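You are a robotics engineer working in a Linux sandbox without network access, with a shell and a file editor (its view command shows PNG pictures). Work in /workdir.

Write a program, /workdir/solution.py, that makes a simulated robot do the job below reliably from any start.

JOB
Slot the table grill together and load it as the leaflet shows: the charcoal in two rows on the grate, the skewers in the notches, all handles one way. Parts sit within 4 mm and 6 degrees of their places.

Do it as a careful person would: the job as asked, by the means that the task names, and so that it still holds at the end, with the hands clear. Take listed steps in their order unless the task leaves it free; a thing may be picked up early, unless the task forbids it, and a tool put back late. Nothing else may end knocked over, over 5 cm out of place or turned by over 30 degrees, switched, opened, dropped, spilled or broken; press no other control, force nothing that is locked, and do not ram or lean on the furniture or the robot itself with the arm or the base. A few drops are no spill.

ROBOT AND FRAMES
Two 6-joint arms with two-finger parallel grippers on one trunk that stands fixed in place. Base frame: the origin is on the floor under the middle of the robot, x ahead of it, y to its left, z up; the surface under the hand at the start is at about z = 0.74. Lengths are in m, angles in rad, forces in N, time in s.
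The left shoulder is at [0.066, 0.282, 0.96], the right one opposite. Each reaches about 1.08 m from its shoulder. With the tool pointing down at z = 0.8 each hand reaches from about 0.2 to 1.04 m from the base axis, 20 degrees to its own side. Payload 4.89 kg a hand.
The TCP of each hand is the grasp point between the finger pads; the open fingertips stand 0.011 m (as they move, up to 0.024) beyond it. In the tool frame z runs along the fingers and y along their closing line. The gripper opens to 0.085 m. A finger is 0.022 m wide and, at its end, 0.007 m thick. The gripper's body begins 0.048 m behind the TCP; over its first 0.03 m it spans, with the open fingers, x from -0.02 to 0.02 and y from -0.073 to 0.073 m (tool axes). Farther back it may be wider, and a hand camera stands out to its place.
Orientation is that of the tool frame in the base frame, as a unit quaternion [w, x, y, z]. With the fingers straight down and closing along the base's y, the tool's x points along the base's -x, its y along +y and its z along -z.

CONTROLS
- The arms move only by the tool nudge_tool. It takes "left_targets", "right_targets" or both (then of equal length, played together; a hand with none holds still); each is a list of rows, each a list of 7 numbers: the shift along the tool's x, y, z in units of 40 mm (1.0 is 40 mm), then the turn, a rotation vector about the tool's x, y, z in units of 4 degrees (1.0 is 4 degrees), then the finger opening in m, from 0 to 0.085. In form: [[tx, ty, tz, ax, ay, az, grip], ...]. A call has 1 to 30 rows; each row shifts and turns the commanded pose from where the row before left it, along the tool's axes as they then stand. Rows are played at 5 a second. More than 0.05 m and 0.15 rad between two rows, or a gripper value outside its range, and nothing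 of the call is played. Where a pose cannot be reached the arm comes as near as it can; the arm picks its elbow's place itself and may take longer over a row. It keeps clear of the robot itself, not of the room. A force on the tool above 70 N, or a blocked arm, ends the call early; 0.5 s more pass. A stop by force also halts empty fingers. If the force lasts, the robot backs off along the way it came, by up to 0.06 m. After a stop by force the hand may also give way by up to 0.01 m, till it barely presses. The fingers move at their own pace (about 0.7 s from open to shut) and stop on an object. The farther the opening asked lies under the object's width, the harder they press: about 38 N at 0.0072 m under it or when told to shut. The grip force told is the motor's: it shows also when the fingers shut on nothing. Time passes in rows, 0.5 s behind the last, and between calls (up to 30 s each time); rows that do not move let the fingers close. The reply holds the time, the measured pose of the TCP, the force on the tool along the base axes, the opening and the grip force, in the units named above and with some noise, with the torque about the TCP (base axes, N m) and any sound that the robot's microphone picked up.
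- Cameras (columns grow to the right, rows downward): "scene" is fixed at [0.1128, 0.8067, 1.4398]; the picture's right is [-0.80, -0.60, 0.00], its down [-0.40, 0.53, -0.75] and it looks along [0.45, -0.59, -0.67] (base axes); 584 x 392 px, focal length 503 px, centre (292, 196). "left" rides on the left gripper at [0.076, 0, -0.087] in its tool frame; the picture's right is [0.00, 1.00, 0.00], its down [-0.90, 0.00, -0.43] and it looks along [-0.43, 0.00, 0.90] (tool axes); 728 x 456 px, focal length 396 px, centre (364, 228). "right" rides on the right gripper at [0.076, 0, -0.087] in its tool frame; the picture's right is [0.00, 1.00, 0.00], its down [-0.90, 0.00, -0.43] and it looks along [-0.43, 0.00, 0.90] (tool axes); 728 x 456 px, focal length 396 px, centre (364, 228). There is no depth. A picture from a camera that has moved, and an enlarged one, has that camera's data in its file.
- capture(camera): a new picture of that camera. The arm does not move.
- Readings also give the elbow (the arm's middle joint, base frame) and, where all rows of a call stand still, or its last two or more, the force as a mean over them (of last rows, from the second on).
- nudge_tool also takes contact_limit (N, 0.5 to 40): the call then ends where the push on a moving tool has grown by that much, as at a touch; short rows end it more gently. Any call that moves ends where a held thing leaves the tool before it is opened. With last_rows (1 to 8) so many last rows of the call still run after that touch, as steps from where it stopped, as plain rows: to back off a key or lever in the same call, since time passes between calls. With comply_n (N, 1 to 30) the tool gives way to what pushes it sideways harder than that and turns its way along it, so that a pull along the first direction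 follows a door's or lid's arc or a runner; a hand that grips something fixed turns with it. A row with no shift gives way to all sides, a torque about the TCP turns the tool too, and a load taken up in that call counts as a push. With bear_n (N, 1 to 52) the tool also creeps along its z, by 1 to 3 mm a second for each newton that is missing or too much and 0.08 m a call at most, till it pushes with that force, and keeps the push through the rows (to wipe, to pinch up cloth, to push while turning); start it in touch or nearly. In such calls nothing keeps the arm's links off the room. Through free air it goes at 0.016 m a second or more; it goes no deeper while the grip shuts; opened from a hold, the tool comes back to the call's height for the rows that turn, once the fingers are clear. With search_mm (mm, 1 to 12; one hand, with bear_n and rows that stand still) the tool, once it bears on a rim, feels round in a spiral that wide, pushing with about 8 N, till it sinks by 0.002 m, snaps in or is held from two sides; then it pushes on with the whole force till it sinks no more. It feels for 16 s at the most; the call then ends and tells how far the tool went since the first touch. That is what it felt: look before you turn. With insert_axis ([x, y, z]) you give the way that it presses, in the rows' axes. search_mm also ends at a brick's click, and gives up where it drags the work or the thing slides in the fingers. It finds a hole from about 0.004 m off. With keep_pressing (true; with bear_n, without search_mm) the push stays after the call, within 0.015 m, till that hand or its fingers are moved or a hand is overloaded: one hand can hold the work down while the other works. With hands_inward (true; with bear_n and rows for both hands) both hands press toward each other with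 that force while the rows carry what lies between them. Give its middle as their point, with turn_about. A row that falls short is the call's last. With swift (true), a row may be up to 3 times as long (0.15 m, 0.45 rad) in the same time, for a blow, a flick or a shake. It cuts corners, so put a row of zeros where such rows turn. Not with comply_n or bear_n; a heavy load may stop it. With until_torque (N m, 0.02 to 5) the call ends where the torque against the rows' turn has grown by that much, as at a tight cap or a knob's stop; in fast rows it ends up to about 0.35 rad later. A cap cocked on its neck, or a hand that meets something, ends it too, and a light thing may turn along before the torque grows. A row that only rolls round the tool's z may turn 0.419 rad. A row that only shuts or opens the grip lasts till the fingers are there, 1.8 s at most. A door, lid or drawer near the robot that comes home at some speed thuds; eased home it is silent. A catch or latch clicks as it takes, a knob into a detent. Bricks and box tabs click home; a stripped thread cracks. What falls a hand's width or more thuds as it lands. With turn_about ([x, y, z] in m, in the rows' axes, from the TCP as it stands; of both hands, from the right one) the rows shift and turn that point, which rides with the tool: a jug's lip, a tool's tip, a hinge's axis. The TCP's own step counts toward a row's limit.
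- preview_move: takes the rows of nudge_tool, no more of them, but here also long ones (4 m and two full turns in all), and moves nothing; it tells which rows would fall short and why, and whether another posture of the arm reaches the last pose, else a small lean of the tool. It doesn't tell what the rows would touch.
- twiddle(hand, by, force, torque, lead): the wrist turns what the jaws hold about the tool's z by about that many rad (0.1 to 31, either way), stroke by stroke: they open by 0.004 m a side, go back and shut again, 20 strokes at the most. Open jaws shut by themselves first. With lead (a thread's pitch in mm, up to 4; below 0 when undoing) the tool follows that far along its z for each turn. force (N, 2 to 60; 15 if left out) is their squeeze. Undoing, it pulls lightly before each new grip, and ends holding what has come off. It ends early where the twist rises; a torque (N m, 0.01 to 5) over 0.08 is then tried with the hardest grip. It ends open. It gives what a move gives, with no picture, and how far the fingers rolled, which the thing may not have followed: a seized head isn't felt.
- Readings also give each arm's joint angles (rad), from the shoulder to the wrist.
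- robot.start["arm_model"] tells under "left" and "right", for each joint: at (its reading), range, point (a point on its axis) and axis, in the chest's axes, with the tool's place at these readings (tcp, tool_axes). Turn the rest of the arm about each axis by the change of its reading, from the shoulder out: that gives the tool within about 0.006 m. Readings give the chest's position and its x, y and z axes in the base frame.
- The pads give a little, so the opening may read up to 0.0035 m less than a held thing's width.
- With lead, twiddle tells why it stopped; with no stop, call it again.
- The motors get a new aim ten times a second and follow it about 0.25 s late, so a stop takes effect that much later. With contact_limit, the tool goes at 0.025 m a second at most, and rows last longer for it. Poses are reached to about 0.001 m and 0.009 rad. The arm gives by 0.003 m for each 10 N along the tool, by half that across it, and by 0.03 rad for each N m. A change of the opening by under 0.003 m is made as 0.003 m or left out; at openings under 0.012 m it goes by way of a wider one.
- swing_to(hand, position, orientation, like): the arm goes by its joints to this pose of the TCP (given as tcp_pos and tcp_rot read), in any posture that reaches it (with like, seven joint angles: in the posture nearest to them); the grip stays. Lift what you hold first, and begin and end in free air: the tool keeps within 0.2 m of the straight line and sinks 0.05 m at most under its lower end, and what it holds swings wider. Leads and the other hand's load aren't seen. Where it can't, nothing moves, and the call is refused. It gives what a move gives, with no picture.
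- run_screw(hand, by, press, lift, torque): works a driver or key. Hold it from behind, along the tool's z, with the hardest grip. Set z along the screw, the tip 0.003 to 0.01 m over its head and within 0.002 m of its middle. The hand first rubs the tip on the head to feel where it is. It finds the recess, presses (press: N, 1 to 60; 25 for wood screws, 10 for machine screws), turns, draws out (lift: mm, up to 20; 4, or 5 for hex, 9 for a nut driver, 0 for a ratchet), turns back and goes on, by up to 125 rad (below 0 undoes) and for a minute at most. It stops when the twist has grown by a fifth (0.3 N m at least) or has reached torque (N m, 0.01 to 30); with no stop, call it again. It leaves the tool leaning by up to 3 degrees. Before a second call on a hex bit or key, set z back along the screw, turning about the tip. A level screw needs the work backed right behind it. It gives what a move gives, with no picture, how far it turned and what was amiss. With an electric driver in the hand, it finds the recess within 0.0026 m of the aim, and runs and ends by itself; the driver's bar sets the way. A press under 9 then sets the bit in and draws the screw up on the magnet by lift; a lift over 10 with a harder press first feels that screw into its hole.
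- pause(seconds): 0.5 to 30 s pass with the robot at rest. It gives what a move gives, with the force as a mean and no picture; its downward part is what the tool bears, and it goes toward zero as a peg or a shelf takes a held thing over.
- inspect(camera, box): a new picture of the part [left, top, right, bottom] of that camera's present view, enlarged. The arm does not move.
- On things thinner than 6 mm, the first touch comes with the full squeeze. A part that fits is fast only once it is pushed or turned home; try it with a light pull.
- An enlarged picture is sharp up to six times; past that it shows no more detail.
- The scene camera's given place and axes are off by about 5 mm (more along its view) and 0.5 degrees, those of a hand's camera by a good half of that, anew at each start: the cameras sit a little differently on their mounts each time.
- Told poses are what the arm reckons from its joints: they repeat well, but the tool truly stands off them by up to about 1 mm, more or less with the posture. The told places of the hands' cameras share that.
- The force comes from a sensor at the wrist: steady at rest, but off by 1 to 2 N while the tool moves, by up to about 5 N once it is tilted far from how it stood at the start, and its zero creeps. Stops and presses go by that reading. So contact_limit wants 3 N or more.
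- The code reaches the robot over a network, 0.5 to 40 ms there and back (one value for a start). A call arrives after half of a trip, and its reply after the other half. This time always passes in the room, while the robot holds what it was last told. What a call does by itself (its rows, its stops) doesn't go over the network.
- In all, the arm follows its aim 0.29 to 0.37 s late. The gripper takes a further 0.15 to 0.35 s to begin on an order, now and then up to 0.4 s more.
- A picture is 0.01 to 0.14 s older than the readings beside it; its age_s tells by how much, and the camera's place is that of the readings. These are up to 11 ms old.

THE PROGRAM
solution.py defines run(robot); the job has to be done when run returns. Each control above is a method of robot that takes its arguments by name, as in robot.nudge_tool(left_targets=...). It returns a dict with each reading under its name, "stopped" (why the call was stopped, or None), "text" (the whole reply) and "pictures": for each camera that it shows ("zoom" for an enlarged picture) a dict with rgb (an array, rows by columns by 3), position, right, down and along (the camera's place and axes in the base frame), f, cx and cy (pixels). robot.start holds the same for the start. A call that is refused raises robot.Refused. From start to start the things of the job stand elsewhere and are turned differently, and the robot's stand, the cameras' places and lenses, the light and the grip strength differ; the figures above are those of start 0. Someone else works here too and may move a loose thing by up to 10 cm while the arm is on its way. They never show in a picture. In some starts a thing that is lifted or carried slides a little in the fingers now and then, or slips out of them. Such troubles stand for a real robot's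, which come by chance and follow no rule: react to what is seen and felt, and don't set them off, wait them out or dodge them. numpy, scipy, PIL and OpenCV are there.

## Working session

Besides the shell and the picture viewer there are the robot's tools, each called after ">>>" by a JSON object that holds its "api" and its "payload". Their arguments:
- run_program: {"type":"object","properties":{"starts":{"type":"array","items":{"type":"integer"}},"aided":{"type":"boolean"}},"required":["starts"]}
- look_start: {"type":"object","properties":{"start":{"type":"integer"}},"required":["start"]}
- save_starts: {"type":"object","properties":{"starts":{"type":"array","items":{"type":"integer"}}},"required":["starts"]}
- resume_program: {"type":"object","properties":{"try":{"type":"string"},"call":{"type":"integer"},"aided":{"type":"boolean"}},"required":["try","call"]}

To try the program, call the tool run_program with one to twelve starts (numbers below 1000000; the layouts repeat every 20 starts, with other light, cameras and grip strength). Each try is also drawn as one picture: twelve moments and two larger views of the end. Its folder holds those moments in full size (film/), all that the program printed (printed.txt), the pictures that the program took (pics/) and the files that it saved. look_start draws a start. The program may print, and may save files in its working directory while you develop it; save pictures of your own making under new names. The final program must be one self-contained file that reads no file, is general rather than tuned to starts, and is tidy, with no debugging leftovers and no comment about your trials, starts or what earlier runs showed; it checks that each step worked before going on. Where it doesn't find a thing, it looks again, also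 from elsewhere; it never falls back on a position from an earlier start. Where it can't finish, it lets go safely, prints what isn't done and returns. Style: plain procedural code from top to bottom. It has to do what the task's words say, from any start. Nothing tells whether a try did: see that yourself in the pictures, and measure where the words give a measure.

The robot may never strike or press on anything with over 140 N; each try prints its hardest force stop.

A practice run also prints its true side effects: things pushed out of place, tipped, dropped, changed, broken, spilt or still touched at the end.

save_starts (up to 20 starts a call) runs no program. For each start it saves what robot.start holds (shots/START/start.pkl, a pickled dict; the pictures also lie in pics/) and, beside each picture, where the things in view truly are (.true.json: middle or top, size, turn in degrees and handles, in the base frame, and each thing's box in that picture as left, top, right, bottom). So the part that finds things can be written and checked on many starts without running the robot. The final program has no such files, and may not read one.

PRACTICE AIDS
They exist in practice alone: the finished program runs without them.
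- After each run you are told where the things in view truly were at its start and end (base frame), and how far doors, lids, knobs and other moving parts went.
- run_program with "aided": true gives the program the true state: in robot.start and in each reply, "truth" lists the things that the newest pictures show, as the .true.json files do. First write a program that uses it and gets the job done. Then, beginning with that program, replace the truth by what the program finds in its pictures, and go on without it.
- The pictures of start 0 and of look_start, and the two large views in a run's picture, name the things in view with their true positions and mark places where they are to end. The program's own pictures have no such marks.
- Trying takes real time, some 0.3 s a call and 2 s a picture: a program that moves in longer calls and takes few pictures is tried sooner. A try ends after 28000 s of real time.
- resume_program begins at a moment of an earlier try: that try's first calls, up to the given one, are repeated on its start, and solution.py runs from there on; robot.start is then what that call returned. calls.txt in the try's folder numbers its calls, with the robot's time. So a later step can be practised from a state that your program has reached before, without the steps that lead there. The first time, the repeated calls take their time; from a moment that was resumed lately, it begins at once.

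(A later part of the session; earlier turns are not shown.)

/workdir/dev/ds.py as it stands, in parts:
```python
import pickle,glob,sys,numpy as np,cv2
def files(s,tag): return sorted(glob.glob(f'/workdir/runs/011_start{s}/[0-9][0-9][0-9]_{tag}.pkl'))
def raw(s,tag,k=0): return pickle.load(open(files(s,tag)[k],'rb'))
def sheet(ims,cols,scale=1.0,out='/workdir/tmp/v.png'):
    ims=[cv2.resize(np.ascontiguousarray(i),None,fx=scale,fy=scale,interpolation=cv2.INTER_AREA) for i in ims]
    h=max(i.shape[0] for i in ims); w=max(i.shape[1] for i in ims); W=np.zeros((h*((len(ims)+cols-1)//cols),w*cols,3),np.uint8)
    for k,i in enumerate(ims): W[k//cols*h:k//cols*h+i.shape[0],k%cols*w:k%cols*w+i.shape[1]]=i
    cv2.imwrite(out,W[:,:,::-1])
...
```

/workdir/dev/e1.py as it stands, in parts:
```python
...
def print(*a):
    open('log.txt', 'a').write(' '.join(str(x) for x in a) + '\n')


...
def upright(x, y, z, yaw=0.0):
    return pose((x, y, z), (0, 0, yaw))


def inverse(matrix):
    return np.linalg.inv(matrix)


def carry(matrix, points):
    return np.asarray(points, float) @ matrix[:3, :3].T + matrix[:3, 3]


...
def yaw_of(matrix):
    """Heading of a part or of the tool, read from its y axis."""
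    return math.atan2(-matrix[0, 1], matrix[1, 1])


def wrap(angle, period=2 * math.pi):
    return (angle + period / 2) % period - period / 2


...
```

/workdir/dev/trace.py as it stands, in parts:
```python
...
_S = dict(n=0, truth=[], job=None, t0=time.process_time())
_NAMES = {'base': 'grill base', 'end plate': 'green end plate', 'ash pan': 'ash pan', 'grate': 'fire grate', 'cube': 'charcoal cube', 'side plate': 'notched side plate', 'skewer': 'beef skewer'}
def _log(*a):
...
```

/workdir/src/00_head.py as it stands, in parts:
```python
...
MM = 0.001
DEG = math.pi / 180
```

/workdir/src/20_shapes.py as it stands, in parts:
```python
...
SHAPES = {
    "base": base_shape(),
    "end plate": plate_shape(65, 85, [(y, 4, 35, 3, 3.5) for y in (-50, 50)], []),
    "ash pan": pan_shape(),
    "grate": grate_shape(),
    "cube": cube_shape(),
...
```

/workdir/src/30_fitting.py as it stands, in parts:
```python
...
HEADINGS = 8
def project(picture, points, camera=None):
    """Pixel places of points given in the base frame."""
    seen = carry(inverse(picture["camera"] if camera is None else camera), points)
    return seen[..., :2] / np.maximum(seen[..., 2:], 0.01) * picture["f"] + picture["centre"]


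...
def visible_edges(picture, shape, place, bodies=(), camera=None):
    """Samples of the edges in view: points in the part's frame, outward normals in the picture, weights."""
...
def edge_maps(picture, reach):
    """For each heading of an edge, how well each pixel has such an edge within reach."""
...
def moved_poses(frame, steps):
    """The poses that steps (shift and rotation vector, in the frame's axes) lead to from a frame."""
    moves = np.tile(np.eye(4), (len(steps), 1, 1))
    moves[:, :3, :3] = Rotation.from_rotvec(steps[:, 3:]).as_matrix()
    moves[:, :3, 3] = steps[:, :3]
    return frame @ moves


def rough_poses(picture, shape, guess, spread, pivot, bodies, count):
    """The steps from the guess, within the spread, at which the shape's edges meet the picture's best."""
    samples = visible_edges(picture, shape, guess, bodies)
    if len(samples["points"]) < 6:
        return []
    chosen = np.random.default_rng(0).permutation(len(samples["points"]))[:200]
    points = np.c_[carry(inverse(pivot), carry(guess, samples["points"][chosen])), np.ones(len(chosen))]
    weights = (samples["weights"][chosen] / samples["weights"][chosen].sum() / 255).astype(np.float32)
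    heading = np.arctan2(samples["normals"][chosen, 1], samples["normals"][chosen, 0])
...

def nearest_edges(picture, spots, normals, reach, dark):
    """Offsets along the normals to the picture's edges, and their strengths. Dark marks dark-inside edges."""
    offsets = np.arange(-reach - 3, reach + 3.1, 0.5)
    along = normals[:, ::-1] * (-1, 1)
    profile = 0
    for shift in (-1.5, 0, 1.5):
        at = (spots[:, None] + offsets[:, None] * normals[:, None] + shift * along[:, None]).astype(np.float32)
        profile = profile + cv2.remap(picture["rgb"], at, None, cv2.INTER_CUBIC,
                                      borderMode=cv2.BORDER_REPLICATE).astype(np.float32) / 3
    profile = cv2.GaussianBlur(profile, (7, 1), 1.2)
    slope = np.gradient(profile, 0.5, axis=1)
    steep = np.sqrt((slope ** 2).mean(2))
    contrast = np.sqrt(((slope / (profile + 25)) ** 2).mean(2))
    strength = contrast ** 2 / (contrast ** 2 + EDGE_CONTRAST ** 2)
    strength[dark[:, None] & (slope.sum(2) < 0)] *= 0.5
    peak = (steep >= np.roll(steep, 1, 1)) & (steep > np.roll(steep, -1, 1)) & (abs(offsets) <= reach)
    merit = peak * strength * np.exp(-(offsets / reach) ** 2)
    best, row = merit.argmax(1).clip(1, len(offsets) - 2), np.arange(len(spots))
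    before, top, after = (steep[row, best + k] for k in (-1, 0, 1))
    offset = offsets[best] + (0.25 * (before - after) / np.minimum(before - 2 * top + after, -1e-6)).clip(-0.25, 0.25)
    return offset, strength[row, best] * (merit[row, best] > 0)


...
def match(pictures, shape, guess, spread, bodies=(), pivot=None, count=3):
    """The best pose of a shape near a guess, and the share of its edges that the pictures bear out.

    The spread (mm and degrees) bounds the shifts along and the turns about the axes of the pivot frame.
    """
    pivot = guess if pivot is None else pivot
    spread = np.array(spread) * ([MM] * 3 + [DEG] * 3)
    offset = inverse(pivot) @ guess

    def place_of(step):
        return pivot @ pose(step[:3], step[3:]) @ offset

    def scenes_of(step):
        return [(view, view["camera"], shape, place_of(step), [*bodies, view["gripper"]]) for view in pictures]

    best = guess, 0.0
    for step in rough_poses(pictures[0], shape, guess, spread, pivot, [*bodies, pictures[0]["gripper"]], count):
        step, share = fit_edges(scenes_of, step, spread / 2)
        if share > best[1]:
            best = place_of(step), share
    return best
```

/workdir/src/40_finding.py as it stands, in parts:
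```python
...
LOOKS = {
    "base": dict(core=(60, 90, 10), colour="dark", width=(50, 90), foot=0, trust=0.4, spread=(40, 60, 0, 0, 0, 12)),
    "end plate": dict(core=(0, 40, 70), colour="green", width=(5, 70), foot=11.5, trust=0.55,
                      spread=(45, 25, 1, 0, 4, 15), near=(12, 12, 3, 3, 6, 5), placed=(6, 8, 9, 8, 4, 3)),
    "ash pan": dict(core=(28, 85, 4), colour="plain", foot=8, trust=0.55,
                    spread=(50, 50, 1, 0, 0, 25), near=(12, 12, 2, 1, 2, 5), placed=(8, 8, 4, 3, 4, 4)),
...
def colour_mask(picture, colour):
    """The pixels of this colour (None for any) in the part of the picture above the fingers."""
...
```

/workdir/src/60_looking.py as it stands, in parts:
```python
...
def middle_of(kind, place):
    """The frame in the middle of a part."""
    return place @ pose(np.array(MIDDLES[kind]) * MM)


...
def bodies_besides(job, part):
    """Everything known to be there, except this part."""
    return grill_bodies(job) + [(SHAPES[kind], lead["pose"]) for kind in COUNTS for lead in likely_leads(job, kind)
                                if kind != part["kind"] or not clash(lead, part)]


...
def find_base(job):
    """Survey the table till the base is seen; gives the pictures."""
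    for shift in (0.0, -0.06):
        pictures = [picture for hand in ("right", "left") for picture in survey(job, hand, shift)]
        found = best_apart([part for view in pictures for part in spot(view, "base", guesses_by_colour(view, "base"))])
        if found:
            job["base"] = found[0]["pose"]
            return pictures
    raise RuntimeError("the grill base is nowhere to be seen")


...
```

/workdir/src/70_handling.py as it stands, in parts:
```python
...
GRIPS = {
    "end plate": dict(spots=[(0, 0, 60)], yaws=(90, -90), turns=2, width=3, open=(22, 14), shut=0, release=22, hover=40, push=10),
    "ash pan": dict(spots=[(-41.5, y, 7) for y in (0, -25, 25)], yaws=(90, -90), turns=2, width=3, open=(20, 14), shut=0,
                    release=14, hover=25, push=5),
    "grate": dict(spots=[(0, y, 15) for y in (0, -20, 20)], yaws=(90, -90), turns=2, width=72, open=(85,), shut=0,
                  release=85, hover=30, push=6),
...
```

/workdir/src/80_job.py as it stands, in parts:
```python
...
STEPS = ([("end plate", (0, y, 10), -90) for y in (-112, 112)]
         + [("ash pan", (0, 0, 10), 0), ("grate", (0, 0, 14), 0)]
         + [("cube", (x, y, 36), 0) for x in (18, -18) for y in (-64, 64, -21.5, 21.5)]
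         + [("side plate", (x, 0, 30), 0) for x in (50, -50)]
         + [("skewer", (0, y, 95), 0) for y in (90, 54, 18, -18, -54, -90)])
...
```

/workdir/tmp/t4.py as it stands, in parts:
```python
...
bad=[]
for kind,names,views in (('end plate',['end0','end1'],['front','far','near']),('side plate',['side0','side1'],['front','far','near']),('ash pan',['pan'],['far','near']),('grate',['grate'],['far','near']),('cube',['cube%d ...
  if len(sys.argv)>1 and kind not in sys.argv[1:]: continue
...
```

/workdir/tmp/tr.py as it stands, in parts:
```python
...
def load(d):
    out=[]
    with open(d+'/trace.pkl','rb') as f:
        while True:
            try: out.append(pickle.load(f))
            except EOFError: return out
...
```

```bash
cd /workdir && cut -c1-170 runs/013_start123/log.txt | sed -n '20,200p'
```

```text
 210 p041 seated ash pan 0.86 [ 0.3  0.9 -0.6] [-0.1  0.9  0.1] err [ 0.7 -0.5 -0.6] ty-0.4 tt0
 213 p042   look left grate 0.85 [429 328 747.2 y3.9 t0.3] err [ 1.1  0.8 -0.8] ty-0.1 tt0
 228 p043   pick ok left cost 3.0 [429 328 777.7 y-86.1 t0.3] open 85 w 72.1 err [ 1.4  0.7 -1.7] ty-0.4 tt0
 233 p044     hold [0.3 0.  0.1] [-0.   0.1 -0. ] err [ 1.2 -0.2 -1.3] ty-0.5 tt0
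 236 p044     release at [0 -0 15.6 y0.1 t0.1] [-0.4  0.2  2.5]
 246 p046 seated grate 0.76 [ 0.9 -0.8 -0.8] [-0.1 -0.1 -0.3] err [ 0.3  0.1 -0.8] ty0.2 tt0
 250 p047   look left cube 0.95 [427 6 743.4 y1.2 t0.0] err [ 0.2 -0.9 -0.1] ty0.2 tt0
 252 p048   pick FAILED left cost 3.1 [427 6 782.4 y1.2 t0.0] open 40 w 39.9 
 255 p049   look left cube MISSING [427 6 743.4 y1.2 t0.0]
 257 p050   look left cube 0.96 [423 48 743.5 y-91.7 t0.0] err [ 0.2 -0.7  0. ] ty0.3 tt0
 269 p051   pick ok left cost 3.1 [423 48 782.5 y-1.7 t0.0] open 40 w 24.8 err [ 0.2 -0.5  0.9] ty-0.2 tt0
 273 p052     hold [-0.3  0.7  1.8] [-0.1 -2.6  0.1] err [ 1.   0.9 -0.3] ty0.3 tt0
 276 p052     release at [18 -64 36.0 y0.1 t0.3] [ 0.2 -0.6  1.1]
 283 p054 seated cube 0.85 [-0.5 -1.1  0. ] [ 0.   0.  -0.3] err [-0.   0.   0.5] ty0.1 tt0
 286 p055   look left cube 0.94 [478 62 743.2 y-90.0 t0.0] err [ 0.4 -0.5 -0.3] ty-0.0 tt0
 297 p056   pick ok left cost 3.1 [478 62 782.2 y-0.0 t0.0] open 40 w 24.8 err [ 0.5  0.1 -0.3] ty-0.8 tt0
 300 p057     hold [ 0.8  0.6 -0.2] [ 0.  -2.3  0. ] err [ 0.5  0.4 -0.4] ty0.2 tt0
 304 p057     release at [18 63 35.8 y0.2 t0.2] [ 0.3 -0.7  2.7]
 311 p059 seated cube 0.81 [-0.7  0.9 -0. ] [0.  0.  0.2] err [ 0.5 -0.3  0.5] ty-0.4 tt0
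 314 p060   look left cube 0.96 [425 -106 743.9 y4.3 t0.0] err [ 0.4 -1.1  0.4] ty0.3 tt0
 326 p061   pick ok left cost 0.2 [425 -106 782.9 y4.3 t0.0] open 40 w 24.8 err [ 0.4 -0.4  0.2] ty-0.1 tt0
 329 p062     hold [0.6 0.8 0.2] [-0.1 -2.4 -0. ] err [ 0.3  0.8 -0.7] ty0.4 tt0
 332 p062     release at [18 -22 36.4 y0.1 t0.4] [ 0.3 -0.3  2.8]
 339 p064 seated cube 0.83 [-0.4 -1.3 -0. ] [ 0.   0.  -0.2] err [ 0.9 -0.7  0.5] ty0.1 tt0
 342 p065   look left cube 0.95 [477 -51 743.3 y-86.9 t0.0] err [ 0.8 -0.7 -0.2] ty0.1 tt0
 354 p066   pick ok left cost 0.1 [477 -51 782.3 y3.1 t0.0] open 40 w 24.8 err [ 0.8 -0.4 -0.3] ty0.4 tt0
 357 p067     hold [-0.7  0.   0.5] [ 0. -0.  0.] err [ 0.8 -0.2 -0.7] ty0.2 tt1
 360 p067     release at [18 21 35.2 y-0.1 t0.2] [-0.1  0.   1.1]
 367 p069 seated cube 0.86 [-0.6  0.6 -0. ] [ 0.   0.  -0.1] err [1.  0.1 0.5] ty0.3 tt0
 370 p070   look left cube 0.97 [426 -50 744.2 y87.0 t0.0] err [-0.  -1.   0.7] ty-0.0 tt0
 382 p071   pick ok left cost 3.1 [426 -50 783.2 y-3.0 t0.0] open 40 w 24.8 err [ 0.1 -0.2  1. ] ty-0.3 tt0
 385 p072     hold [0.2 0.9 1.1] [-0.1 -2.6  0.1] err [-0.2  0.7 -0.4] ty0.3 tt0
 389 p072     release at [-18 -64 36.5 y0.3 t0.1] [-0.3  0.2  3.2]
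 395 p074 seated cube 0.73 [ 0.1 -1.4 -0. ] [0.  0.  1.2] err [-0.3 -0.3  0.5] ty0.6 tt0
 398 p075   look left cube 0.95 [477 5 742.7 y-94.0 t0.0] err [ 0.1 -0.6 -0.8] ty0.0 tt0
 410 p076   pick ok left cost 3.1 [477 5 781.7 y-4.0 t0.0] open 40 w 25.2 err [ 0.3 -0.6 -0.3] ty-1.2 tt0
 412 p077     hold [-0.1  0.6  0. ] [-0.2 -2.8  0.1] err [ 0.5  0.5 -0.1] ty0.3 tt1
 414 p077       stop: row 5 (left hand): the force on the tool changed  [589.6  45.2 815.3] [ 0.4 -0.3  1.3] lim 4
 416 p077     release at [-18 63 36.3 y0.0 t0.3] [ 0.4 -0.3  1.3]
 423 p079 NOT SEATED cube 0.62 [-0.5  1.4 -0.8] [ 0.   0.  -1.8] err [ 0.7 -0.6 -0.3] ty-1.4 tt0
 434 p080   look right cube 0.94 [388 -179 743.7 y-2.3 t0.0] err [-1.1  0.   4.2] ty-0.3 tt0
 446 p081   pick ok right cost 3.1 [388 -179 782.7 y-2.3 t0.0] open 40 w 24.8 err [-1.2  0.4  3.8] ty-0.2 tt0
 450 p082     hold [-0.4  0.3  3.5] [ 0.  -1.9 -0. ] err [-0.8  0.1  0.1] ty0.5 tt0
 450 p082       stop: row 3 (right hand): the force on the tool changed [589.5  45.8 843.5] [ 0.1 -0.9  0.8] lim 4
 453 p083     hold [-0.4  0.3  3.5] [ 0.  -1.9 -0. ] err [-0.8  0.2  0.1] ty0.5 tt2
 453 p083       stop: row 4 (right hand): the force on the tool changed [588.9  46.9 843.4] [0.3 0.2 1.3] lim 4
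 457 p084     hold [-0.4  0.3  3.5] [ 0.  -1.9 -0. ] err [-0.5  0.2 -0. ] ty0.1 tt2
 457 p084       stop: row 4 (right hand): the force on the tool changed [588.1  46.2 843.5] [ 0.2 -0.3  1.2] lim 4
 461 p085     hold [-0.4  0.3  3.5] [ 0.  -1.9 -0. ] err [-0.9  0.1 -0.1] ty0.5 tt2
 461 p085       stop: row 4 (right hand): the force on the tool changed [588.8  46.1 843.4] [-0.1  0.2  1.3] lim 4
 472 p085     release at [-234 -144 -0.2 y-7.0 t1.6] [-0.9 -0.5 -0.2]
 475 p085   LAID BACK
 480 p086   look right cube 0.94 [388 -178 743.0 y-2.1 t0.6] err [-0.8  0.   3.5] ty-0.1 tt0
 492 p087   pick ok right cost 3.1 [388 -178 782.0 y-2.1 t0.6] open 40 w 24.8 err [-0.7 -0.1  3.4] ty-0.6 tt0
 495 p088     hold [-0.3  0.5  3. ] [ 0.  -1.6 -0.1] err [-0.5  0.7 -0.5] ty-0.4 tt1
 495 p088       stop: row 3 (right hand): the force on the tool changed [588.7  46.  842.6] [ 0.  -0.3  1.7] lim 4
 499 p089     hold [-0.3  0.5  3. ] [ 0.  -1.6 -0.1] err [-0.8  1.1 -0.1] ty-0.4 tt1
 499 p089       stop: row 4 (right hand): the force on the tool changed [587.6  45.8 842.8] [ 0.6 -0.1  0.8] lim 4
 503 p090     hold [-0.3  0.5  3. ] [ 0.  -1.6 -0.1] err [-0.9  0.5 -0.6] ty-0.4 tt1
 503 p090       stop: row 4 (right hand): the force on the tool changed [587.4  46.  842.8] [0.1 0.1 1.6] lim 4
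 506 p091     hold [-0.3  0.5  3. ] [ 0.  -1.6 -0.1] err [-0.8  0.8 -0.6] ty-0.4 tt1
 506 p091       stop: row 4 (right hand): the force on the tool changed [588.4  46.4 842.9] [ 0.2 -0.6  1.5] lim 4
 518 p091     release at [-235 -143 -0.3 y-7.3 t1.2] [-0.3 -0.5  0.5]
 520 p091   LAID BACK
 525 p092   look right cube 0.94 [388 -178 742.3 y-2.4 t0.5] err [-1.3  0.3  2.8] ty0.6 tt0
 537 p093   pick ok right cost 3.1 [388 -178 781.3 y-2.4 t0.5] open 40 w 24.8 err [-1.3  1.1  2.8] ty0.4 tt0
 540 p094     hold [-0.1  0.5  2.7] [-0.1 -2.1  0. ] err [-0.9  0.3 -0. ] ty0.0 tt1
 540 p094       stop: row 4 (right hand): the force on the tool changed [589.5  45.7 842.6] [-0.1  0.2  1.2] lim 4
 544 p095     hold [-0.1  0.5  2.7] [-0.1 -2.1  0. ] err [-0.5  0.7 -0.6] ty-0.1 tt2
 544 p095       stop: row 4 (right hand): the force on the tool changed [589.1  46.9 842.5] [-0.5 -0.2  0.8] lim 4
 548 p096     hold [-0.1  0.5  2.7] [-0.1 -2.1  0. ] err [-0.8  0.5 -0.3] ty-0.1 tt2
 548 p096       stop: row 4 (right hand): the force on the tool changed [589.4  46.9 842.5] [ 0.7 -0.6  0.6] lim 4
 552 p097     hold [-0.1  0.5  2.7] [-0.1 -2.1  0. ] err [-0.9  0.5 -0.5] ty0.3 tt2
 552 p097       stop: row 4 (right hand): the force on the tool changed [587.9  46.7 842.6] [ 0.  -0.3  0.1] lim 4
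 559 p097       stop: row 13 (right hand): the force on the tool change [ 387.3 -176.3  781.4] [-0.8 -0.2  1.9] lim 6
 562 p097     release at [-234 -142 -0.3 y-7.2 t1.9] [-0.8 -0.2  1.9]
 565 p097   LAID BACK
 570 p098   look right cube 0.93 [387 -176 742.3 y-2.4 t0.3] err [-0.5 -0.3  2.8] ty0.6 tt0
 582 p099   pick ok right cost 3.1 [388 -176 781.3 y-2.4 t0.3] open 40 w 25.2 err [-0.7 -0.4  2.8] ty0.8 tt0
 586 p100     hold [-0.6  0.4  2. ] [-0.  -2.3 -0. ] err [-0.1  0.5  0. ] ty0.4 tt0
 586 p100       stop: row 4 (right hand): the force on the tool changed [588.4  46.1 841.9] [0.4 0.3 0.6] lim 4
 589 p101     hold [-0.6  0.4  2. ] [-0.  -2.3 -0. ] err [-0.6 -0.1 -0. ] ty-0.1 tt2
 589 p101       stop: row 4 (right hand): the force on the tool changed [587.9  46.8 841.9] [ 0.1 -0.5  1.4] lim 4
 593 p102     hold [-0.6  0.4  2. ] [-0.  -2.3 -0. ] err [-1.3  0.3 -0.6] ty0.4 tt2
 593 p102       stop: row 4 (right hand): the force on the tool changed [587.8  45.2 842.2] [ 0.4 -0.2  0.5] lim 4
 597 p103     hold [-0.6  0.4  2. ] [-0.  -2.3 -0. ] err [-0.9  0.2 -0.8] ty0.4 tt2
 597 p103       stop: row 4 (right hand): the force on the tool changed [588.9  47.1 842.2] [ 0.2 -0.9  1.4] lim 4
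 608 p103     release at [-235 -141 0.1 y-6.8 t2.1] [-0.2 -0.7  0.2]
 611 p103   LAID BACK
 618 p104   look right cube 0.95 [437 118 742.3 y1.9 t0.0] err [-0.7  0.6  2.8] ty-0.1 tt0
 630 p105   pick ok right cost 3.1 [437 118 781.3 y1.9 t0.0] open 40 w 24.8 err [-0.6  0.9  2.3] ty0.1 tt0
 632 p106     hold [-0.5  0.6  2.2] [ 0.1 -1.9 -0.1] err [-0.4  0.6 -0.2] ty-0.2 tt0
 632 p106       stop: row 4 (right hand): the force on the tool changed [588.7  46.2 841.9] [-0.6 -0.3  1.2] lim 4
 636 p107     hold [-0.5  0.6  2.2] [ 0.1 -1.9 -0.1] err [-0.3  0.3 -0.6] ty-0.2 tt2
 636 p107       stop: row 4 (right hand): the force on the tool changed [587.4  46.8 842.3] [-0.3  0.   0.8] lim 4
 640 p108     hold [-0.5  0.6  2.2] [ 0.1 -1.9 -0.1] err [-1.   0.5 -0.7] ty-0.2 tt2
 640 p108       stop: row 4 (right hand): the force on the tool changed [588.3  46.4 842.1] [-0.3  0.4  1.1] lim 4
 644 p109     hold [-0.5  0.6  2.2] [ 0.1 -1.9 -0.1] err [-0.8  0.8 -0.5] ty-0.2 tt2
 644 p109       stop: row 4 (right hand): the force on the tool changed [586.8  46.6 842.1] [-0.3  0.2  1.7] lim 4
 654 p109     release at [-161 148 -0.3 y-2.5 t2.2] [-0.6 -0.8  0.7]
 657 p109   LAID BACK
 662 p110   look right cube 0.75 [591 50 775.9 y3.2 t0.0] err [-0.3  0.5  0.4] ty-0.8 tt0
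 671 p111       stop: row 10 (right hand): the force on the tool change [590.7  49.7 823.5] [-0.6 -0.6  1.2] lim 5
 676 p111   pick FAILED right cost 14.0 [591 50 814.9 y-86.8 t0.0] open 40 w 40.3 
 683 p112   look right cube 0.69 [590 50 776.4 y5.4 t0.0] err [-0.6  1.   0.9] ty1.4 tt0
 691 p113       stop: row 9 (right hand): the force on the tool changed [590.8  45.6 823.4] [ 0.3 -0.3  0.6] lim 5
 695 p113   pick FAILED right cost 15.7 [591 46 815.4 y95.4 t0.0] open 40 w 39.5 
 703 p114   look right cube 0.93 [388 -176 741.8 y-2.0 t0.6] err [-1.   0.1  2.3] ty-0.0 tt0
 714 p115   pick ok right cost 3.1 [388 -176 780.8 y-2.0 t0.6] open 40 w 24.8 err [-1.1  0.6  2.5] ty0.1 tt0
 718 p116     hold [0.2 0.  0.5] [ 0.  -0.1 -0. ] err [-1.3 -0.2  2. ] ty0.5 tt1
 718 p116       stop: row 4 (right hand): the force on the tool changed [587.7  46.6 842.5] [0.2 0.2 0.8] lim 4
 721 p117     hold [0.2 0.  0.5] [ 0.  -0.1 -0. ] err [-0.6  0.4  1.6] ty0.5 tt1
 721 p117       stop: row 3 (right hand): the force on the tool changed [588.4  47.  842.5] [-0.1  0.2  1.2] lim 4
 725 p118     hold [0.2 0.4 2.9] [ 0.1 -1.4 -0.1] err [-0.6  0.  -0. ] ty0.6 tt1
 725 p118       stop: row 4 (right hand): the force on the tool changed [589.3  46.5 842.6] [ 0.3 -0.8  1. ] lim 4
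 729 p119     hold [0.2 0.4 2.9] [ 0.1 -1.4 -0.1] err [-0.7  0.7 -0.2] ty0.6 tt1
 729 p119       stop: row 4 (right hand): the force on the tool changed [587.9  46.  842.5] [-0.3 -0.4  2.1] lim 4
 740 p119     release at [-235 -140 -0.4 y-6.5 t0.8] [ 0.2 -0.2 -0.1]
 743 p119   LAID BACK
 747 p120   look right cube 0.93 [387 -175 742.3 y-1.6 t0.7] err [-0.7  0.2  2.8] ty0.4 tt0
 759 p121   pick ok right cost 3.1 [388 -175 781.3 y-1.6 t0.7] open 40 w 24.8 err [-0.7  0.4  2.8] ty0.4 tt0
 762 p122     hold [0.8 0.5 3.2] [ 0.  -2.9 -0.1] err [-0.3  0.4 -0.7] ty-0.3 tt1
 762 p122       stop: row 4 (right hand): the force on the tool changed [589.6  46.2 843.2] [ 0.2 -0.3  1.6] lim 4
 766 p123     hold [0.8 0.5 3.2] [ 0.  -2.9 -0.1] err [-0.1  0.6 -0.4] ty-0.2 tt2
 766 p123       stop: row 4 (right hand): the force on the tool changed [589.6  46.  843.1] [0.1 0.  0.6] lim 4
 770 p124     hold [0.8 0.5 3.2] [ 0.  -2.9 -0.1] err [-0.1  0.6 -0.7] ty-0.2 tt2
 770 p124       stop: row 4 (right hand): the force on the tool changed [589.8  46.8 843.1] [-0.2 -0.8  2. ] lim 4
 774 p125     hold [0.8 0.5 3.2] [ 0.  -2.9 -0.1] err [-0.1  1.  -0.5] ty-0.2 tt2
 774 p125       stop: row 4 (right hand): the force on the tool changed [588.9  46.4 843.1] [ 0.6 -0.4  1.5] lim 4
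 785 p125     release at [-233 -140 -0.2 y-6.3 t2.0] [ 0.5 -0.2  0.5]
 788 p125   LAID BACK
 792 p125 END cpu 80
```

```bash
cd /workdir && cat > dev/lab2.py <<'EOF'
# offline lab for traced runs
import glob,pickle,sys,os,time
for _f in sorted(glob.glob('/workdir/src/*.py')): exec(compile(open(_f).read(),_f,'exec'))
np.set_printoptions(precision=1,suppress=True,linewidth=200)
NAMES={'base':'grill base','end plate':'green end plate','ash pan':'ash pan','grate':'fire grate','cube':'charcoal cube','side plate':'notched side plate','skewer':'beef skewer'}
def P(run,n):
    d=run if '/' in run else '/workdir/runs/'+run
    p=pickle.load(open('%s/p%03d.pkl'%(d,n),'rb')); p['rgb']=np.ascontiguousarray(cv2.imread('%s/p%03d.jpg'%(d,n))[:,:,::-1]); p['n']=n; return p
def nums(run): return sorted(int(os.path.basename(f)[1:4]) for f in glob.glob('/workdir/runs/%s/p[0-9][0-9][0-9].pkl'%run))
def meta(run,n): return pickle.load(open('/workdir/runs/%s/p%03d.pkl'%(run,n),'rb'))
def draw(p,items=(),im=None,bodies=(),gamma=0.7,r=14):
    im=(255*(p['rgb']/255.)**gamma).astype(np.uint8) if im is None else im
    for shape,place in items:
        s=visible_edges(p,shape,place,list(bodies)+[p['gripper']])
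        if not len(s['points']): continue
        uv=project(p,carry(place,s['points'])); off,st=nearest_edges(p,uv,s['normals'],2,s['contour']&shape['dark'])
        for q,o,w in zip(uv,off,st): cv2.circle(im,tuple(np.round(q*16).astype(int)),r,(0,255,0) if w*math.exp(-o*o/2)>0.4 else (255,0,0),-1,cv2.LINE_AA,4)
    return im
def crop(p,im,point,half=80,scale=2):
    u,v=project(p,np.asarray(point)); h=(half,half) if np.isscalar(half) else half
    return cv2.resize(cv2.getRectSubPix(im,(2*h[0],2*h[1]),(float(u),float(v))),None,fx=scale,fy=scale,interpolation=cv2.INTER_CUBIC)
def sheet(ims,cols=2,name='/workdir/tmp/v.png',scale=1,labels=None):
    ims=[cv2.resize(i,None,fx=scale,fy=scale,interpolation=cv2.INTER_AREA) if scale!=1 else i.copy() for i in ims]
    H=max(i.shape[0] for i in ims); W=max(i.shape[1] for i in ims); rows=-(-len(ims)//cols)
    out=np.zeros((rows*H,cols*W,3),np.uint8)
    for k,i in enumerate(ims):
        if labels: cv2.putText(i,str(labels[k]),(4,16),0,0.5,(255,255,0),1,cv2.LINE_AA)
        out[k//cols*H:k//cols*H+i.shape[0],k%cols*W:k%cols*W+i.shape[1]]=i
    cv2.imwrite(name,out[:,:,::-1])
def truth(p,kind): return [t for t in p['truth'] if t['name']==NAMES[kind]]
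def terr(p,kind,X):
    c=middle_of(kind,X)[:3,3]; T=truth(p,kind)
    if not T: return None
    t=min(T,key=lambda t:np.linalg.norm(c-t['centre']))
    return np.r_[(c-t['centre'])/MM,wrap(yaw_of(X)/DEG-t['yaw'],90),t['tilt']] if np.linalg.norm(c-t['centre'])<0.02 else None
EOF
cat > tmp/a1.py <<'EOF'
exec(open('/workdir/dev/lab2.py').read())
sheet([draw(P('013_start123',78)),draw(P('013_start123',79)),draw(P('013_start121',44)),draw(P('013_start123',110))])
EOF
python tmp/a1.py; cut -c1-170 runs/013_start133/log.txt | grep -v "hold\|release\|  look" 
```

```text
  64 p021 calibrate right True [0.2 0.6 1. ] [672 -18 740.0 y-6.4 t0.0] err [0.1 0.5 0. ] ty-0.4 tt0
  88 p026 calibrate left True [-0.7 -1.5  1.4] [673 -18 740.0 y-6.5 t0.0] err [1. 0. 0.] ty-0.5 tt0
  88 p026 leads {'end plate': [0.91, 0.83], 'ash pan': [0.92], 'grate': [0.75], 'cube': [0.95, 0.95, 0.94, 0.94, 0.94, 0.94, 0.93, 0.91], 'side plate': [0.86, 0.86, 0.62,
 124 p028   pick ok left cost 1.6 [692 291 835.1 y85.4 t0.1] open 22 w 2.9 err [ 1.  -0.2  0.3] ty0.4 tt0
 142 p031 seated end plate 0.86 [-1.1  0.1 -0.1] [-0.2  0.2 -0.2] err [ 0.   0.  -0.6] ty0.3 tt0
 160 p033   pick ok left cost 1.6 [658 294 835.1 y85.4 t0.2] open 22 w 2.9 err [ 0.8 -0.3  0.5] ty0.5 tt0
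 180 p036 seated end plate 0.84 [-0.8  0.1 -0.7] [ 0.2 -0.1  0. ] err [ 0.9 -0.1 -1.2] ty-0.5 tt0
 197 p038   pick ok left cost 3.1 [633 295 776.9 y-94.5 t1.4] open 20 w 2.9 err [ 1.7 -0.2 -0.5] ty0.5 tt0
 218 p041 seated ash pan 0.83 [-0.8 -0.  -0.6] [0.  0.3 0.2] err [ 0.2  0.1 -0.6] ty-0.2 tt0
 238 p043   pick ok left cost 3.0 [493 381 774.0 y-89.2 t2.0] open 85 w 71.9 err [-0.7 -2.7  0.3] ty-0.1 tt2
 248 p044       stop: row 5 (left hand): the force on the tool changed  [673.  -17.7 786.4] [ 0.2 -0.8 -2.2] lim 6
 259 p046 seated grate 0.66 [ 0.4 -2.2  0.3] [-0.4  1.  -0.2] err [ 0.1 -0.2  0.3] ty-0.6 tt0
 276 p048   pick ok left cost 3.2 [475 64 782.8 y-4.8 t0.0] open 40 w 24.9 err [ 0.5 -0.2  0.2] ty0.3 tt0
 289 p051 seated cube 0.81 [ 0.1  0.7 -0. ] [ 0.   0.  -0.3] err [0.8 0.  0.5] ty-0.8 tt0
 305 p053   pick ok left cost 3.2 [474 8 782.6 y2.1 t0.0] open 40 w 24.9 err [ 0.3 -0.2  0.7] ty-0.1 tt0
 310 p054       stop: row 5 (left hand): the force on the tool changed  [698.2  42.9 816. ] [-0.2 -0.8  0.6] lim 4
 319 p056 seated cube 0.82 [-0.3  0.4 -0. ] [0.  0.  1.2] err [1.  0.1 0.5] ty0.7 tt0
 335 p058   pick ok left cost 0.2 [525 8 782.5 y-2.9 t0.0] open 40 w 24.9 err [ 0.6 -0.7 -0.3] ty0.4 tt0
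 348 p061 seated cube 0.86 [-0.4 -0.3 -0. ] [ 0.   0.  -0.2] err [ 1.  -0.6  0.5] ty-0.7 tt0
 363 p063   pick ok left cost 0.2 [474 -49 783.1 y-2.2 t0.0] open 40 w 24.9 err [ 0.1 -0.1  1. ] ty-0.1 tt0
 369 p064       stop: row 5 (left hand): the force on the tool changed  [693.6   1.7 816. ] [-0.4 -0.6  0.1] lim 4
 377 p066 seated cube 0.87 [-0.5  0.2 -0. ] [ 0.  0. -0.] err [ 0.7 -0.4  0.5] ty-0.5 tt0
 395 p068   pick ok left cost 3.7 [422 -80 781.6 y-35.8 t0.0] open 40 w 25.2 err [-0.7 -0.4  3.6] ty-0.0 tt0
 409 p071 seated cube 0.73 [ 0.3 -2.  -0. ] [0.  0.  0.6] err [-0.1 -0.5  0.5] ty0.2 tt0
 425 p073   pick ok left cost 3.8 [424 56 781.2 y-37.8 t0.0] open 40 w 24.9 err [-0.5 -0.3  2.6] ty0.6 tt0
 439 p076 seated cube 0.70 [-0.4  1.  -0. ] [ 0.   0.  -0.5] err [ 0.1 -0.1  0.5] ty-1.0 tt0
 457 p078   pick ok left cost 1.6 [525 -48 782.6 y-86.0 t0.0] open 40 w 24.9 err [ 0.4 -0.1  1.1] ty-0.3 tt0
 463 p079       stop: row 5 (left hand): the force on the tool changed  [651.7 -37.2 815.1] [-0.2 -0.8 -0.1] lim 4
 472 p081 seated cube 0.72 [-0.3  0.1 -0. ] [ 0.   0.  -0.3] err [ 0.4 -0.2  0.5] ty-0.7 tt0
 487 p083   pick ok left cost 0.2 [525 -88 782.6 y4.3 t0.0] open 40 w 24.9 err [ 0.2 -0.1  0.7] ty0.7 tt0
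 501 p086 seated cube 0.71 [ 0.  -0.5 -0. ] [ 0.   0.  -0.4] err [0.4 0.  0.5] ty-0.9 tt0
 518 p088   pick ok left cost 2.9 [759 286 825.6 y85.4 t0.2] open 22 w 2.9 err [ 0.6 -0.1 -0.2] ty0.2 tt0
 536 p091     base [-1 1 0.0 y0.0 t0.0] err [-0.   0.2  0. ] ty-0.5 tt0
 536 p091 seated side plate 0.90 [ 0.8 -0.3 -0.7] [ 0.1 -0.1 -0.1] err [ 0.5  0.1 -0.2] ty0.4 tt0
 554 p093   pick ok left cost 2.9 [726 288 825.4 y85.4 t0.3] open 22 w 2.9 err [0.4 0.3 0.1] ty0.2 tt0
 572 p096 seated side plate 0.91 [ 0.  -0.2 -0.7] [ 0.1 -0.1 -0.1] err [ 1.3 -0.4 -0.2] ty0.4 tt0
 593 p098   pick ok right cost 0.2 [564 -213 774.8 y-4.2 t0.5] open 28 w 12.8 err [ 1.2  0.4 -1. ] ty-0.4 tt0
 608 p102 seated skewer 0.70 [ 0.7  0.1 -1.2] [-0.   0.1  0.4] err [ 1.1  0.6 -1.2] ty1.0 tt0
 624 p104   pick ok right cost 0.2 [557 -301 775.0 y-4.1 t0.6] open 28 w 12.8 err ?
 639 p108 seated skewer 0.72 [-0.7  0.5 -0.5] [-0.   0.4 -0.2] err ?
 656 p110   pick ok right cost 0.2 [547 -432 775.0 y-4.1 t0.4] open 28 w 12.8 err ?
 672 p114 seated skewer 0.73 [ 0.3  0.4 -1.8] [-0.  -0.1  0.1] err ?
 689 p116   pick ok right cost 0.2 [553 -344 774.8 y-4.1 t0.4] open 28 w 12.8 err ?
 704 p120 seated skewer 0.73 [ 0.4  0.3 -1.6] [-0.  0. -0.] err ?
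 721 p122   pick ok right cost 0.2 [549 -386 766.4 y-5.3 t4.0] open 28 w 12.8 err ?
 736 p126 seated skewer 0.75 [-0.7 -0.3 -1.1] [ 0.   0.3 -0.1] err ?
 746 p128       stop: row 11 (right hand): the force on the tool change [ 474.2 -141.9  773.3] [0.8 0.  1.3] lim 5
 756 p128   pick ok right cost 2.0 [475 -139 770.5 y-107.9 t0.2] open 28 w 13.3 err ?
 772 p132 seated skewer 0.77 [ 0.4 -0.2 -0.9] [ 0.  -0.1 -0.1] err ?
 776 p132 END cpu 55
```

View /workdir/tmp/v.png

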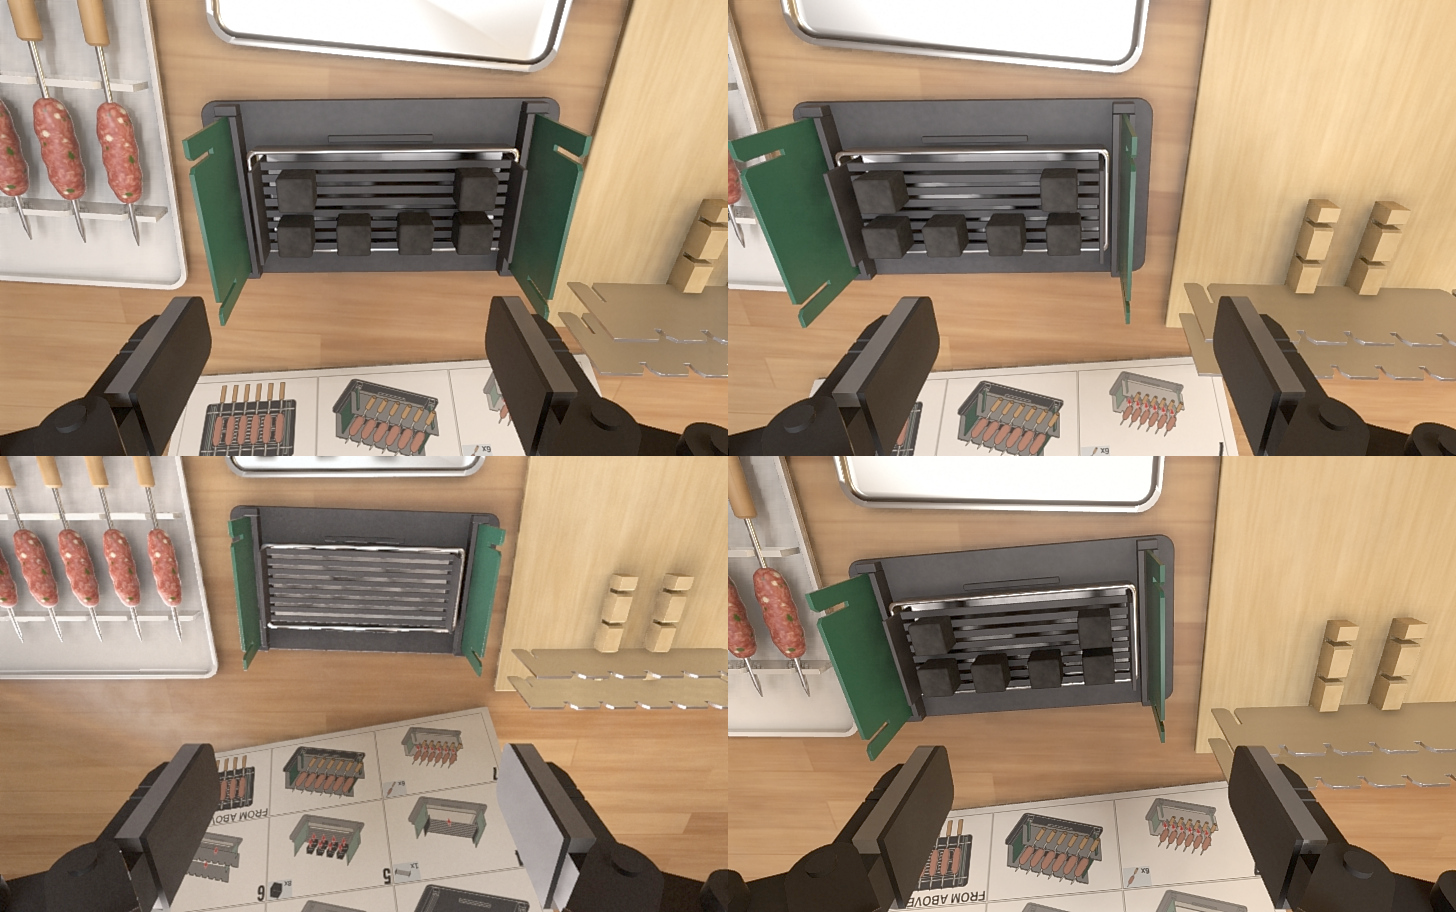

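```bash
cd /workdir && cat > tmp/a2.py <<'EOF'
exec(open('/workdir/dev/lab2.py').read())
def rough(p,X,half=8):
    g=np.array(list(itertools.product(np.linspace(-half,half,12),np.linspace(-half,half,12),[24.7])))*MM
    uv=project(p,carry(X,g)).astype(np.float32)
    t=np.log(cv2.GaussianBlur(p['rgb'],(0,0),1.0).astype(np.float32).mean(2)+15)
    v=cv2.remap(t,uv[None],None,cv2.INTER_LINEAR)[0]
    pl=cv2.remap(colour_mask(p,'plain'),uv[None],None,cv2.INTER_NEAREST).mean()
    return v.std(),pl,v.mean()
for run in ('013_start120','013_start123','013_start133'):
    A=[];B=[]
    for n in nums(run):
        m=meta(run,n)
        if 'seated' not in m['by']: continue
        k=len(m['job']['placed'])
        if not 3<=k<=11: continue
        p=P(run,n)
        for i in range(4,12):
            X=m['job']['base']@upright(*np.array(STEPS[i][1])*MM)
            (A if i<=k else B).append(rough(p,X))
    A=np.array(A);B=np.array(B)
    np.set_printoptions(precision=2)
    print(run,'present',A.min(0),A.max(0),'absent',B.min(0),B.max(0))
EOF
python tmp/a2.py
```

```text
013_start120 present [0.05 0.9  3.71] [0.08 1.   4.08] absent [0.09 0.01 3.79] [0.53 0.55 4.63]
013_start123 present [0.04 0.74 3.9 ] [0.2 1.  4.2] absent [0.1  0.   3.91] [0.51 0.58 4.7 ]
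013_start133 present [0.04 0.81 3.58] [0.08 1.   4.07] absent [0.11 0.   3.6 ] [0.56 0.49 4.63]
```

```bash
cd /workdir && python - <<'EOF'
import re
def sub(f,a,b,n=1):
    s=open(f).read(); assert s.count(a)>=1,(f,a); open(f,'w').write(s.replace(a,b) if n==0 else s.replace(a,b,n))
f='src/30_fitting.py'; s=open(f).read()
a=s.index('def rough_poses'); b=s.index('def nearest_edges')
s=s[:a]+'''def edge_scorer(picture, shape, guess, pivot, bodies):
    """Two functions of steps from the guess: where the shape's edges then lie, and how well they meet the picture's."""
    samples = visible_edges(picture, shape, guess, [*bodies, picture["gripper"]])
    if len(samples["points"]) < 6:
        return None
    chosen = np.random.default_rng(0).permutation(len(samples["points"]))[:200]
    points = np.c_[carry(inverse(pivot), carry(guess, samples["points"][chosen])), np.ones(len(chosen))]
    weights = (samples["weights"][chosen] / samples["weights"][chosen].sum() / 255).astype(np.float32)
    heading = np.arctan2(samples["normals"][chosen, 1], samples["normals"][chosen, 0])
    layer = np.round(heading / math.pi * HEADINGS).astype(int) % HEADINGS
    lens = np.array([[picture["f"], 0, picture["centre"][0] + 0.5, 0], [0, picture["f"], picture["centre"][1] + 0.5, 0],
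                     [0, 0, 1, 0]]) @ inverse(picture["camera"])
    rows, columns = picture["rgb"].shape[:2]

    def spots(steps):
        seen = (lens @ moved_poses(pivot, steps)).astype(np.float32) @ points.T.astype(np.float32)
        return seen[:, :2] / np.maximum(seen[:, 2:], 0.01)

    def score(steps, reach):
        at = spots(steps)
        column, row = at[:, 0].clip(0, columns - 1).astype(int), at[:, 1].clip(0, rows - 1).astype(int)
        return edge_maps(picture, reach)[layer, row, column] @ weights

    return spots, score


def rough_poses(pictures, shape, guess, spread, pivot, bodies, count):
    """The steps from the guess, within the spread, at which the shape's edges meet the pictures' best."""
    scorers = list(filter(None, (edge_scorer(picture, shape, guess, pivot, bodies) for picture in pictures)))
    if not scorers:
        return []
    probe = np.concatenate([spots(np.vstack([np.zeros(6), np.eye(6) * 1e-3])) for spots, _ in scorers], 2)
    pixel = 1e-3 / np.maximum(np.linalg.norm(probe[1:] - probe[0], axis=1).mean(1), 1e-3)
    random = np.random.default_rng(1)
    reach = next((r for r in (2, 4, 8) if np.maximum(spread / pixel / r * 2, 1).prod() < 8000), 16)
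    amount = int(np.clip(2 * np.maximum(spread / pixel / reach * 2, 1).prod(), 500, 20000))
    steps = np.vstack([np.zeros(6), random.uniform(-1, 1, (amount, 6)) * spread])
    while True:
        order = steps[np.argsort(-sum(score(steps, reach) for _, score in scorers))[:300]]
        leaders = []
        while len(order) and len(leaders) < 4 * count + 8:
            leaders.append(order[0])
            order = order[(abs(order - order[0]) / pixel).max(1) > max(reach, 2)]
        if reach == 1:
            return leaders[:count]
        steps = np.repeat(leaders, 100, 0)
        jitter = random.normal(size=steps.shape) * np.minimum(pixel * reach * 0.6, spread / 2)
        steps = np.vstack([leaders, (steps + jitter).clip(-spread, spread)])
        reach //= 2


'''+s[b:]
s=s.replace('rough_poses(pictures[0], shape, guess, spread, pivot, [*bodies, pictures[0]["gripper"]], count)','rough_poses(pictures, shape, guess, spread, pivot, bodies, count)')
open(f,'w').write(s)
EOF
cat > tmp/a3.py <<'EOF'
exec(open('/workdir/dev/lab2.py').read())
# replay pick's matching
import sys
for run in sys.argv[2:]:
    N=nums(run)
    for n in N:
        m=meta(run,n)
        if m['by'][-2]!='pick': continue
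        job=m['job']; q=P(run,n-1); p=P(run,n)
        k=len(job['placed']); kind=STEPS[k][0]
        if kind not in sys.argv[1]: continue
        tool=p['gripper'][1]
        lead=min([l for l in job['leads'] if l['kind']==kind],key=lambda l:np.linalg.norm(carry(l['pose'],np.array(GRIPS[kind]['spots'][0])*MM)-carry(tool,(0,0,0.075))))
        bodies=bodies_besides(job,lead); sp=np.array(LOOKS[kind]['near'])
        X,s=match([p],SHAPES[kind],lead['pose'],sp*(1,1,.2,.2,.2,1),bodies,middle_of(kind,lead['pose']))
        Y,s2=match([p,q],SHAPES[kind],X,sp*(.5,.5,1.5,1,1,.5),bodies,middle_of(kind,X))
        f=lambda Z:'z%.1f t%.1f'%(carry(Z,np.array(GRIPS[kind]['spots'][0])*MM*(1,1,0))[2]/MM,math.acos(min(1,Z[2,2]))/DEG)
        print(run[-3:],n,kind,'look %.2f'%lead['rating'],f(lead['pose']),'near %.2f'%s,'both %.2f'%s2,f(Y),terr(p,kind,Y))
EOF
python tmp/a3.py "skewer cube grate" 013_start120 013_start133
```

```text
(no output)
```

```bash
cd /workdir && python -c "
exec(open('/workdir/dev/lab2.py').read())
print(meta('013_start120',28)['by'])"; sed -i "s/m\['by'\]\[-2\]!='pick'/'pick' not in m['by'][-2:]/" tmp/a3.py; python tmp/a3.py "skewer cube grate" 013_start120 013_start133
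```

```text
['run', 'build_grill', 'fit_part', 'pick']
120 43 grate look 0.88 z747.2 t0.2 near 0.74 both 0.79 z748.1 t0.6 [ 0.2 -0.4  0.1 -0.1  0. ]
120 48 cube look 0.95 z744.3 t0.0 near 0.84 both 0.87 z744.7 t0.0 [-0.6 -0.   1.2  0.1  0. ]
120 53 cube look 0.94 z744.1 t0.0 near 0.82 both 0.87 z746.4 t0.0 [-1.   0.1  2.9  0.   0. ]
120 58 cube look 0.96 z744.2 t0.0 near 0.83 both 0.88 z744.9 t0.0 [-0.6  0.   1.4  0.   0. ]
120 63 cube look 0.95 z743.9 t0.0 near 0.80 both 0.86 z745.8 t0.0 [-0.8  0.1  2.3 -0.1  0. ]
120 68 cube look 0.86 z742.6 t0.0 near 0.81 both 0.78 z740.3 t0.0 [ 0.  -0.5  0.8 -1.4  0. ]
120 73 cube look 0.94 z742.7 t0.0 near 0.83 both 0.89 z740.7 t0.0 [-0.1  0.2  1.2 -0.5  0. ]
120 78 cube look 0.93 z742.0 t0.0 near 0.80 both 0.85 z740.5 t0.0 [-0.5  0.1  1.   0.   0. ]
120 83 cube look 0.92 z742.9 t0.0 near 0.78 both 0.80 z740.0 t0.0 [-0.3  0.2  0.5 -0.5  0. ]
120 98 skewer look 0.81 z751.5 t3.1 near 0.66 both 0.79 z759.4 t0.2 None
120 104 skewer look 0.81 z750.7 t3.6 near 0.61 both 0.78 z759.7 t0.4 [ 0.6  0.2 -0.8  0.4  0. ]
120 110 skewer look 0.77 z759.4 t0.6 near 0.77 both 0.75 z758.7 t0.6 None
120 116 skewer look 0.80 z752.4 t2.9 near 0.65 both 0.76 z758.2 t0.1 None
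120 122 skewer look 0.82 z751.3 t3.3 near 0.63 both 0.74 z759.0 t0.3 None
120 128 skewer look 0.82 z751.4 t3.3 near 0.61 both 0.75 z758.3 t0.2 None
133 43 grate look 0.86 z743.5 t2.0 near 0.77 both 0.79 z744.1 t2.5 [ 0.2  0.1  0.1 -0.2  2. ]
133 48 cube look 0.95 z743.8 t0.0 near 0.86 both 0.88 z743.4 t0.0 [ 0.6 -0.1 -0.1  0.5  0. ]
133 53 cube look 0.95 z743.6 t0.0 near 0.83 both 0.89 z744.9 t0.0 [ 0.1 -0.3  1.4  0.   0. ]
133 58 cube look 0.96 z743.5 t0.0 near 0.81 both 0.86 z745.8 t0.0 [-0.2 -0.5  2.3  0.   0. ]
133 63 cube look 0.95 z744.1 t0.0 near 0.84 both 0.89 z744.9 t0.0 [-0.  -0.5  1.4  0.   0. ]
133 68 cube look 0.90 z742.6 t0.0 near 0.80 both 0.85 z743.3 t0.0 [-0.6 -0.2  3.8 -0.4  0. ]
133 73 cube look 0.90 z742.2 t0.0 near 0.78 both 0.83 z741.5 t0.0 [-0.1 -0.1  2.   0.6  0. ]
133 78 cube look 0.94 z743.6 t0.0 near 0.76 both 0.86 z744.9 t0.0 [ 0.1 -0.1  1.4  0.2  0. ]
133 83 cube look 0.94 z743.6 t0.0 near 0.78 both 0.86 z745.7 t0.0 [-0.3 -0.2  2.2  0.4  0. ]
133 98 skewer look 0.81 z759.8 t0.5 near 0.77 both 0.78 z759.3 t0.2 [ 1.3  0.6 -1.  -0.3  0. ]
133 104 skewer look 0.85 z760.0 t0.6 near 0.75 both 0.79 z759.1 t0.4 None
133 110 skewer look 0.84 z760.0 t0.4 near 0.79 both 0.80 z759.9 t0.3 None
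133 116 skewer look 0.84 z759.8 t0.4 near 0.77 both 0.80 z759.7 t0.2 None
133 122 skewer look 0.82 z751.4 t4.0 near 0.64 both 0.79 z759.3 t0.2 None
133 128 skewer look 0.81 z755.5 t0.2 near 0.71 both 0.75 z756.5 t3.4 None
```

```bash
cd /workdir && grep -n "def rough_poses\|def edge_scorer\|rough_poses(" src/30_fitting.py
```

```text
101:def edge_scorer(picture, shape, guess, pivot, bodies):
127:def rough_poses(pictures, shape, guess, spread, pivot, bodies, count):
228:    for step in rough_poses(pictures, shape, guess, spread, pivot, bodies, count):
```

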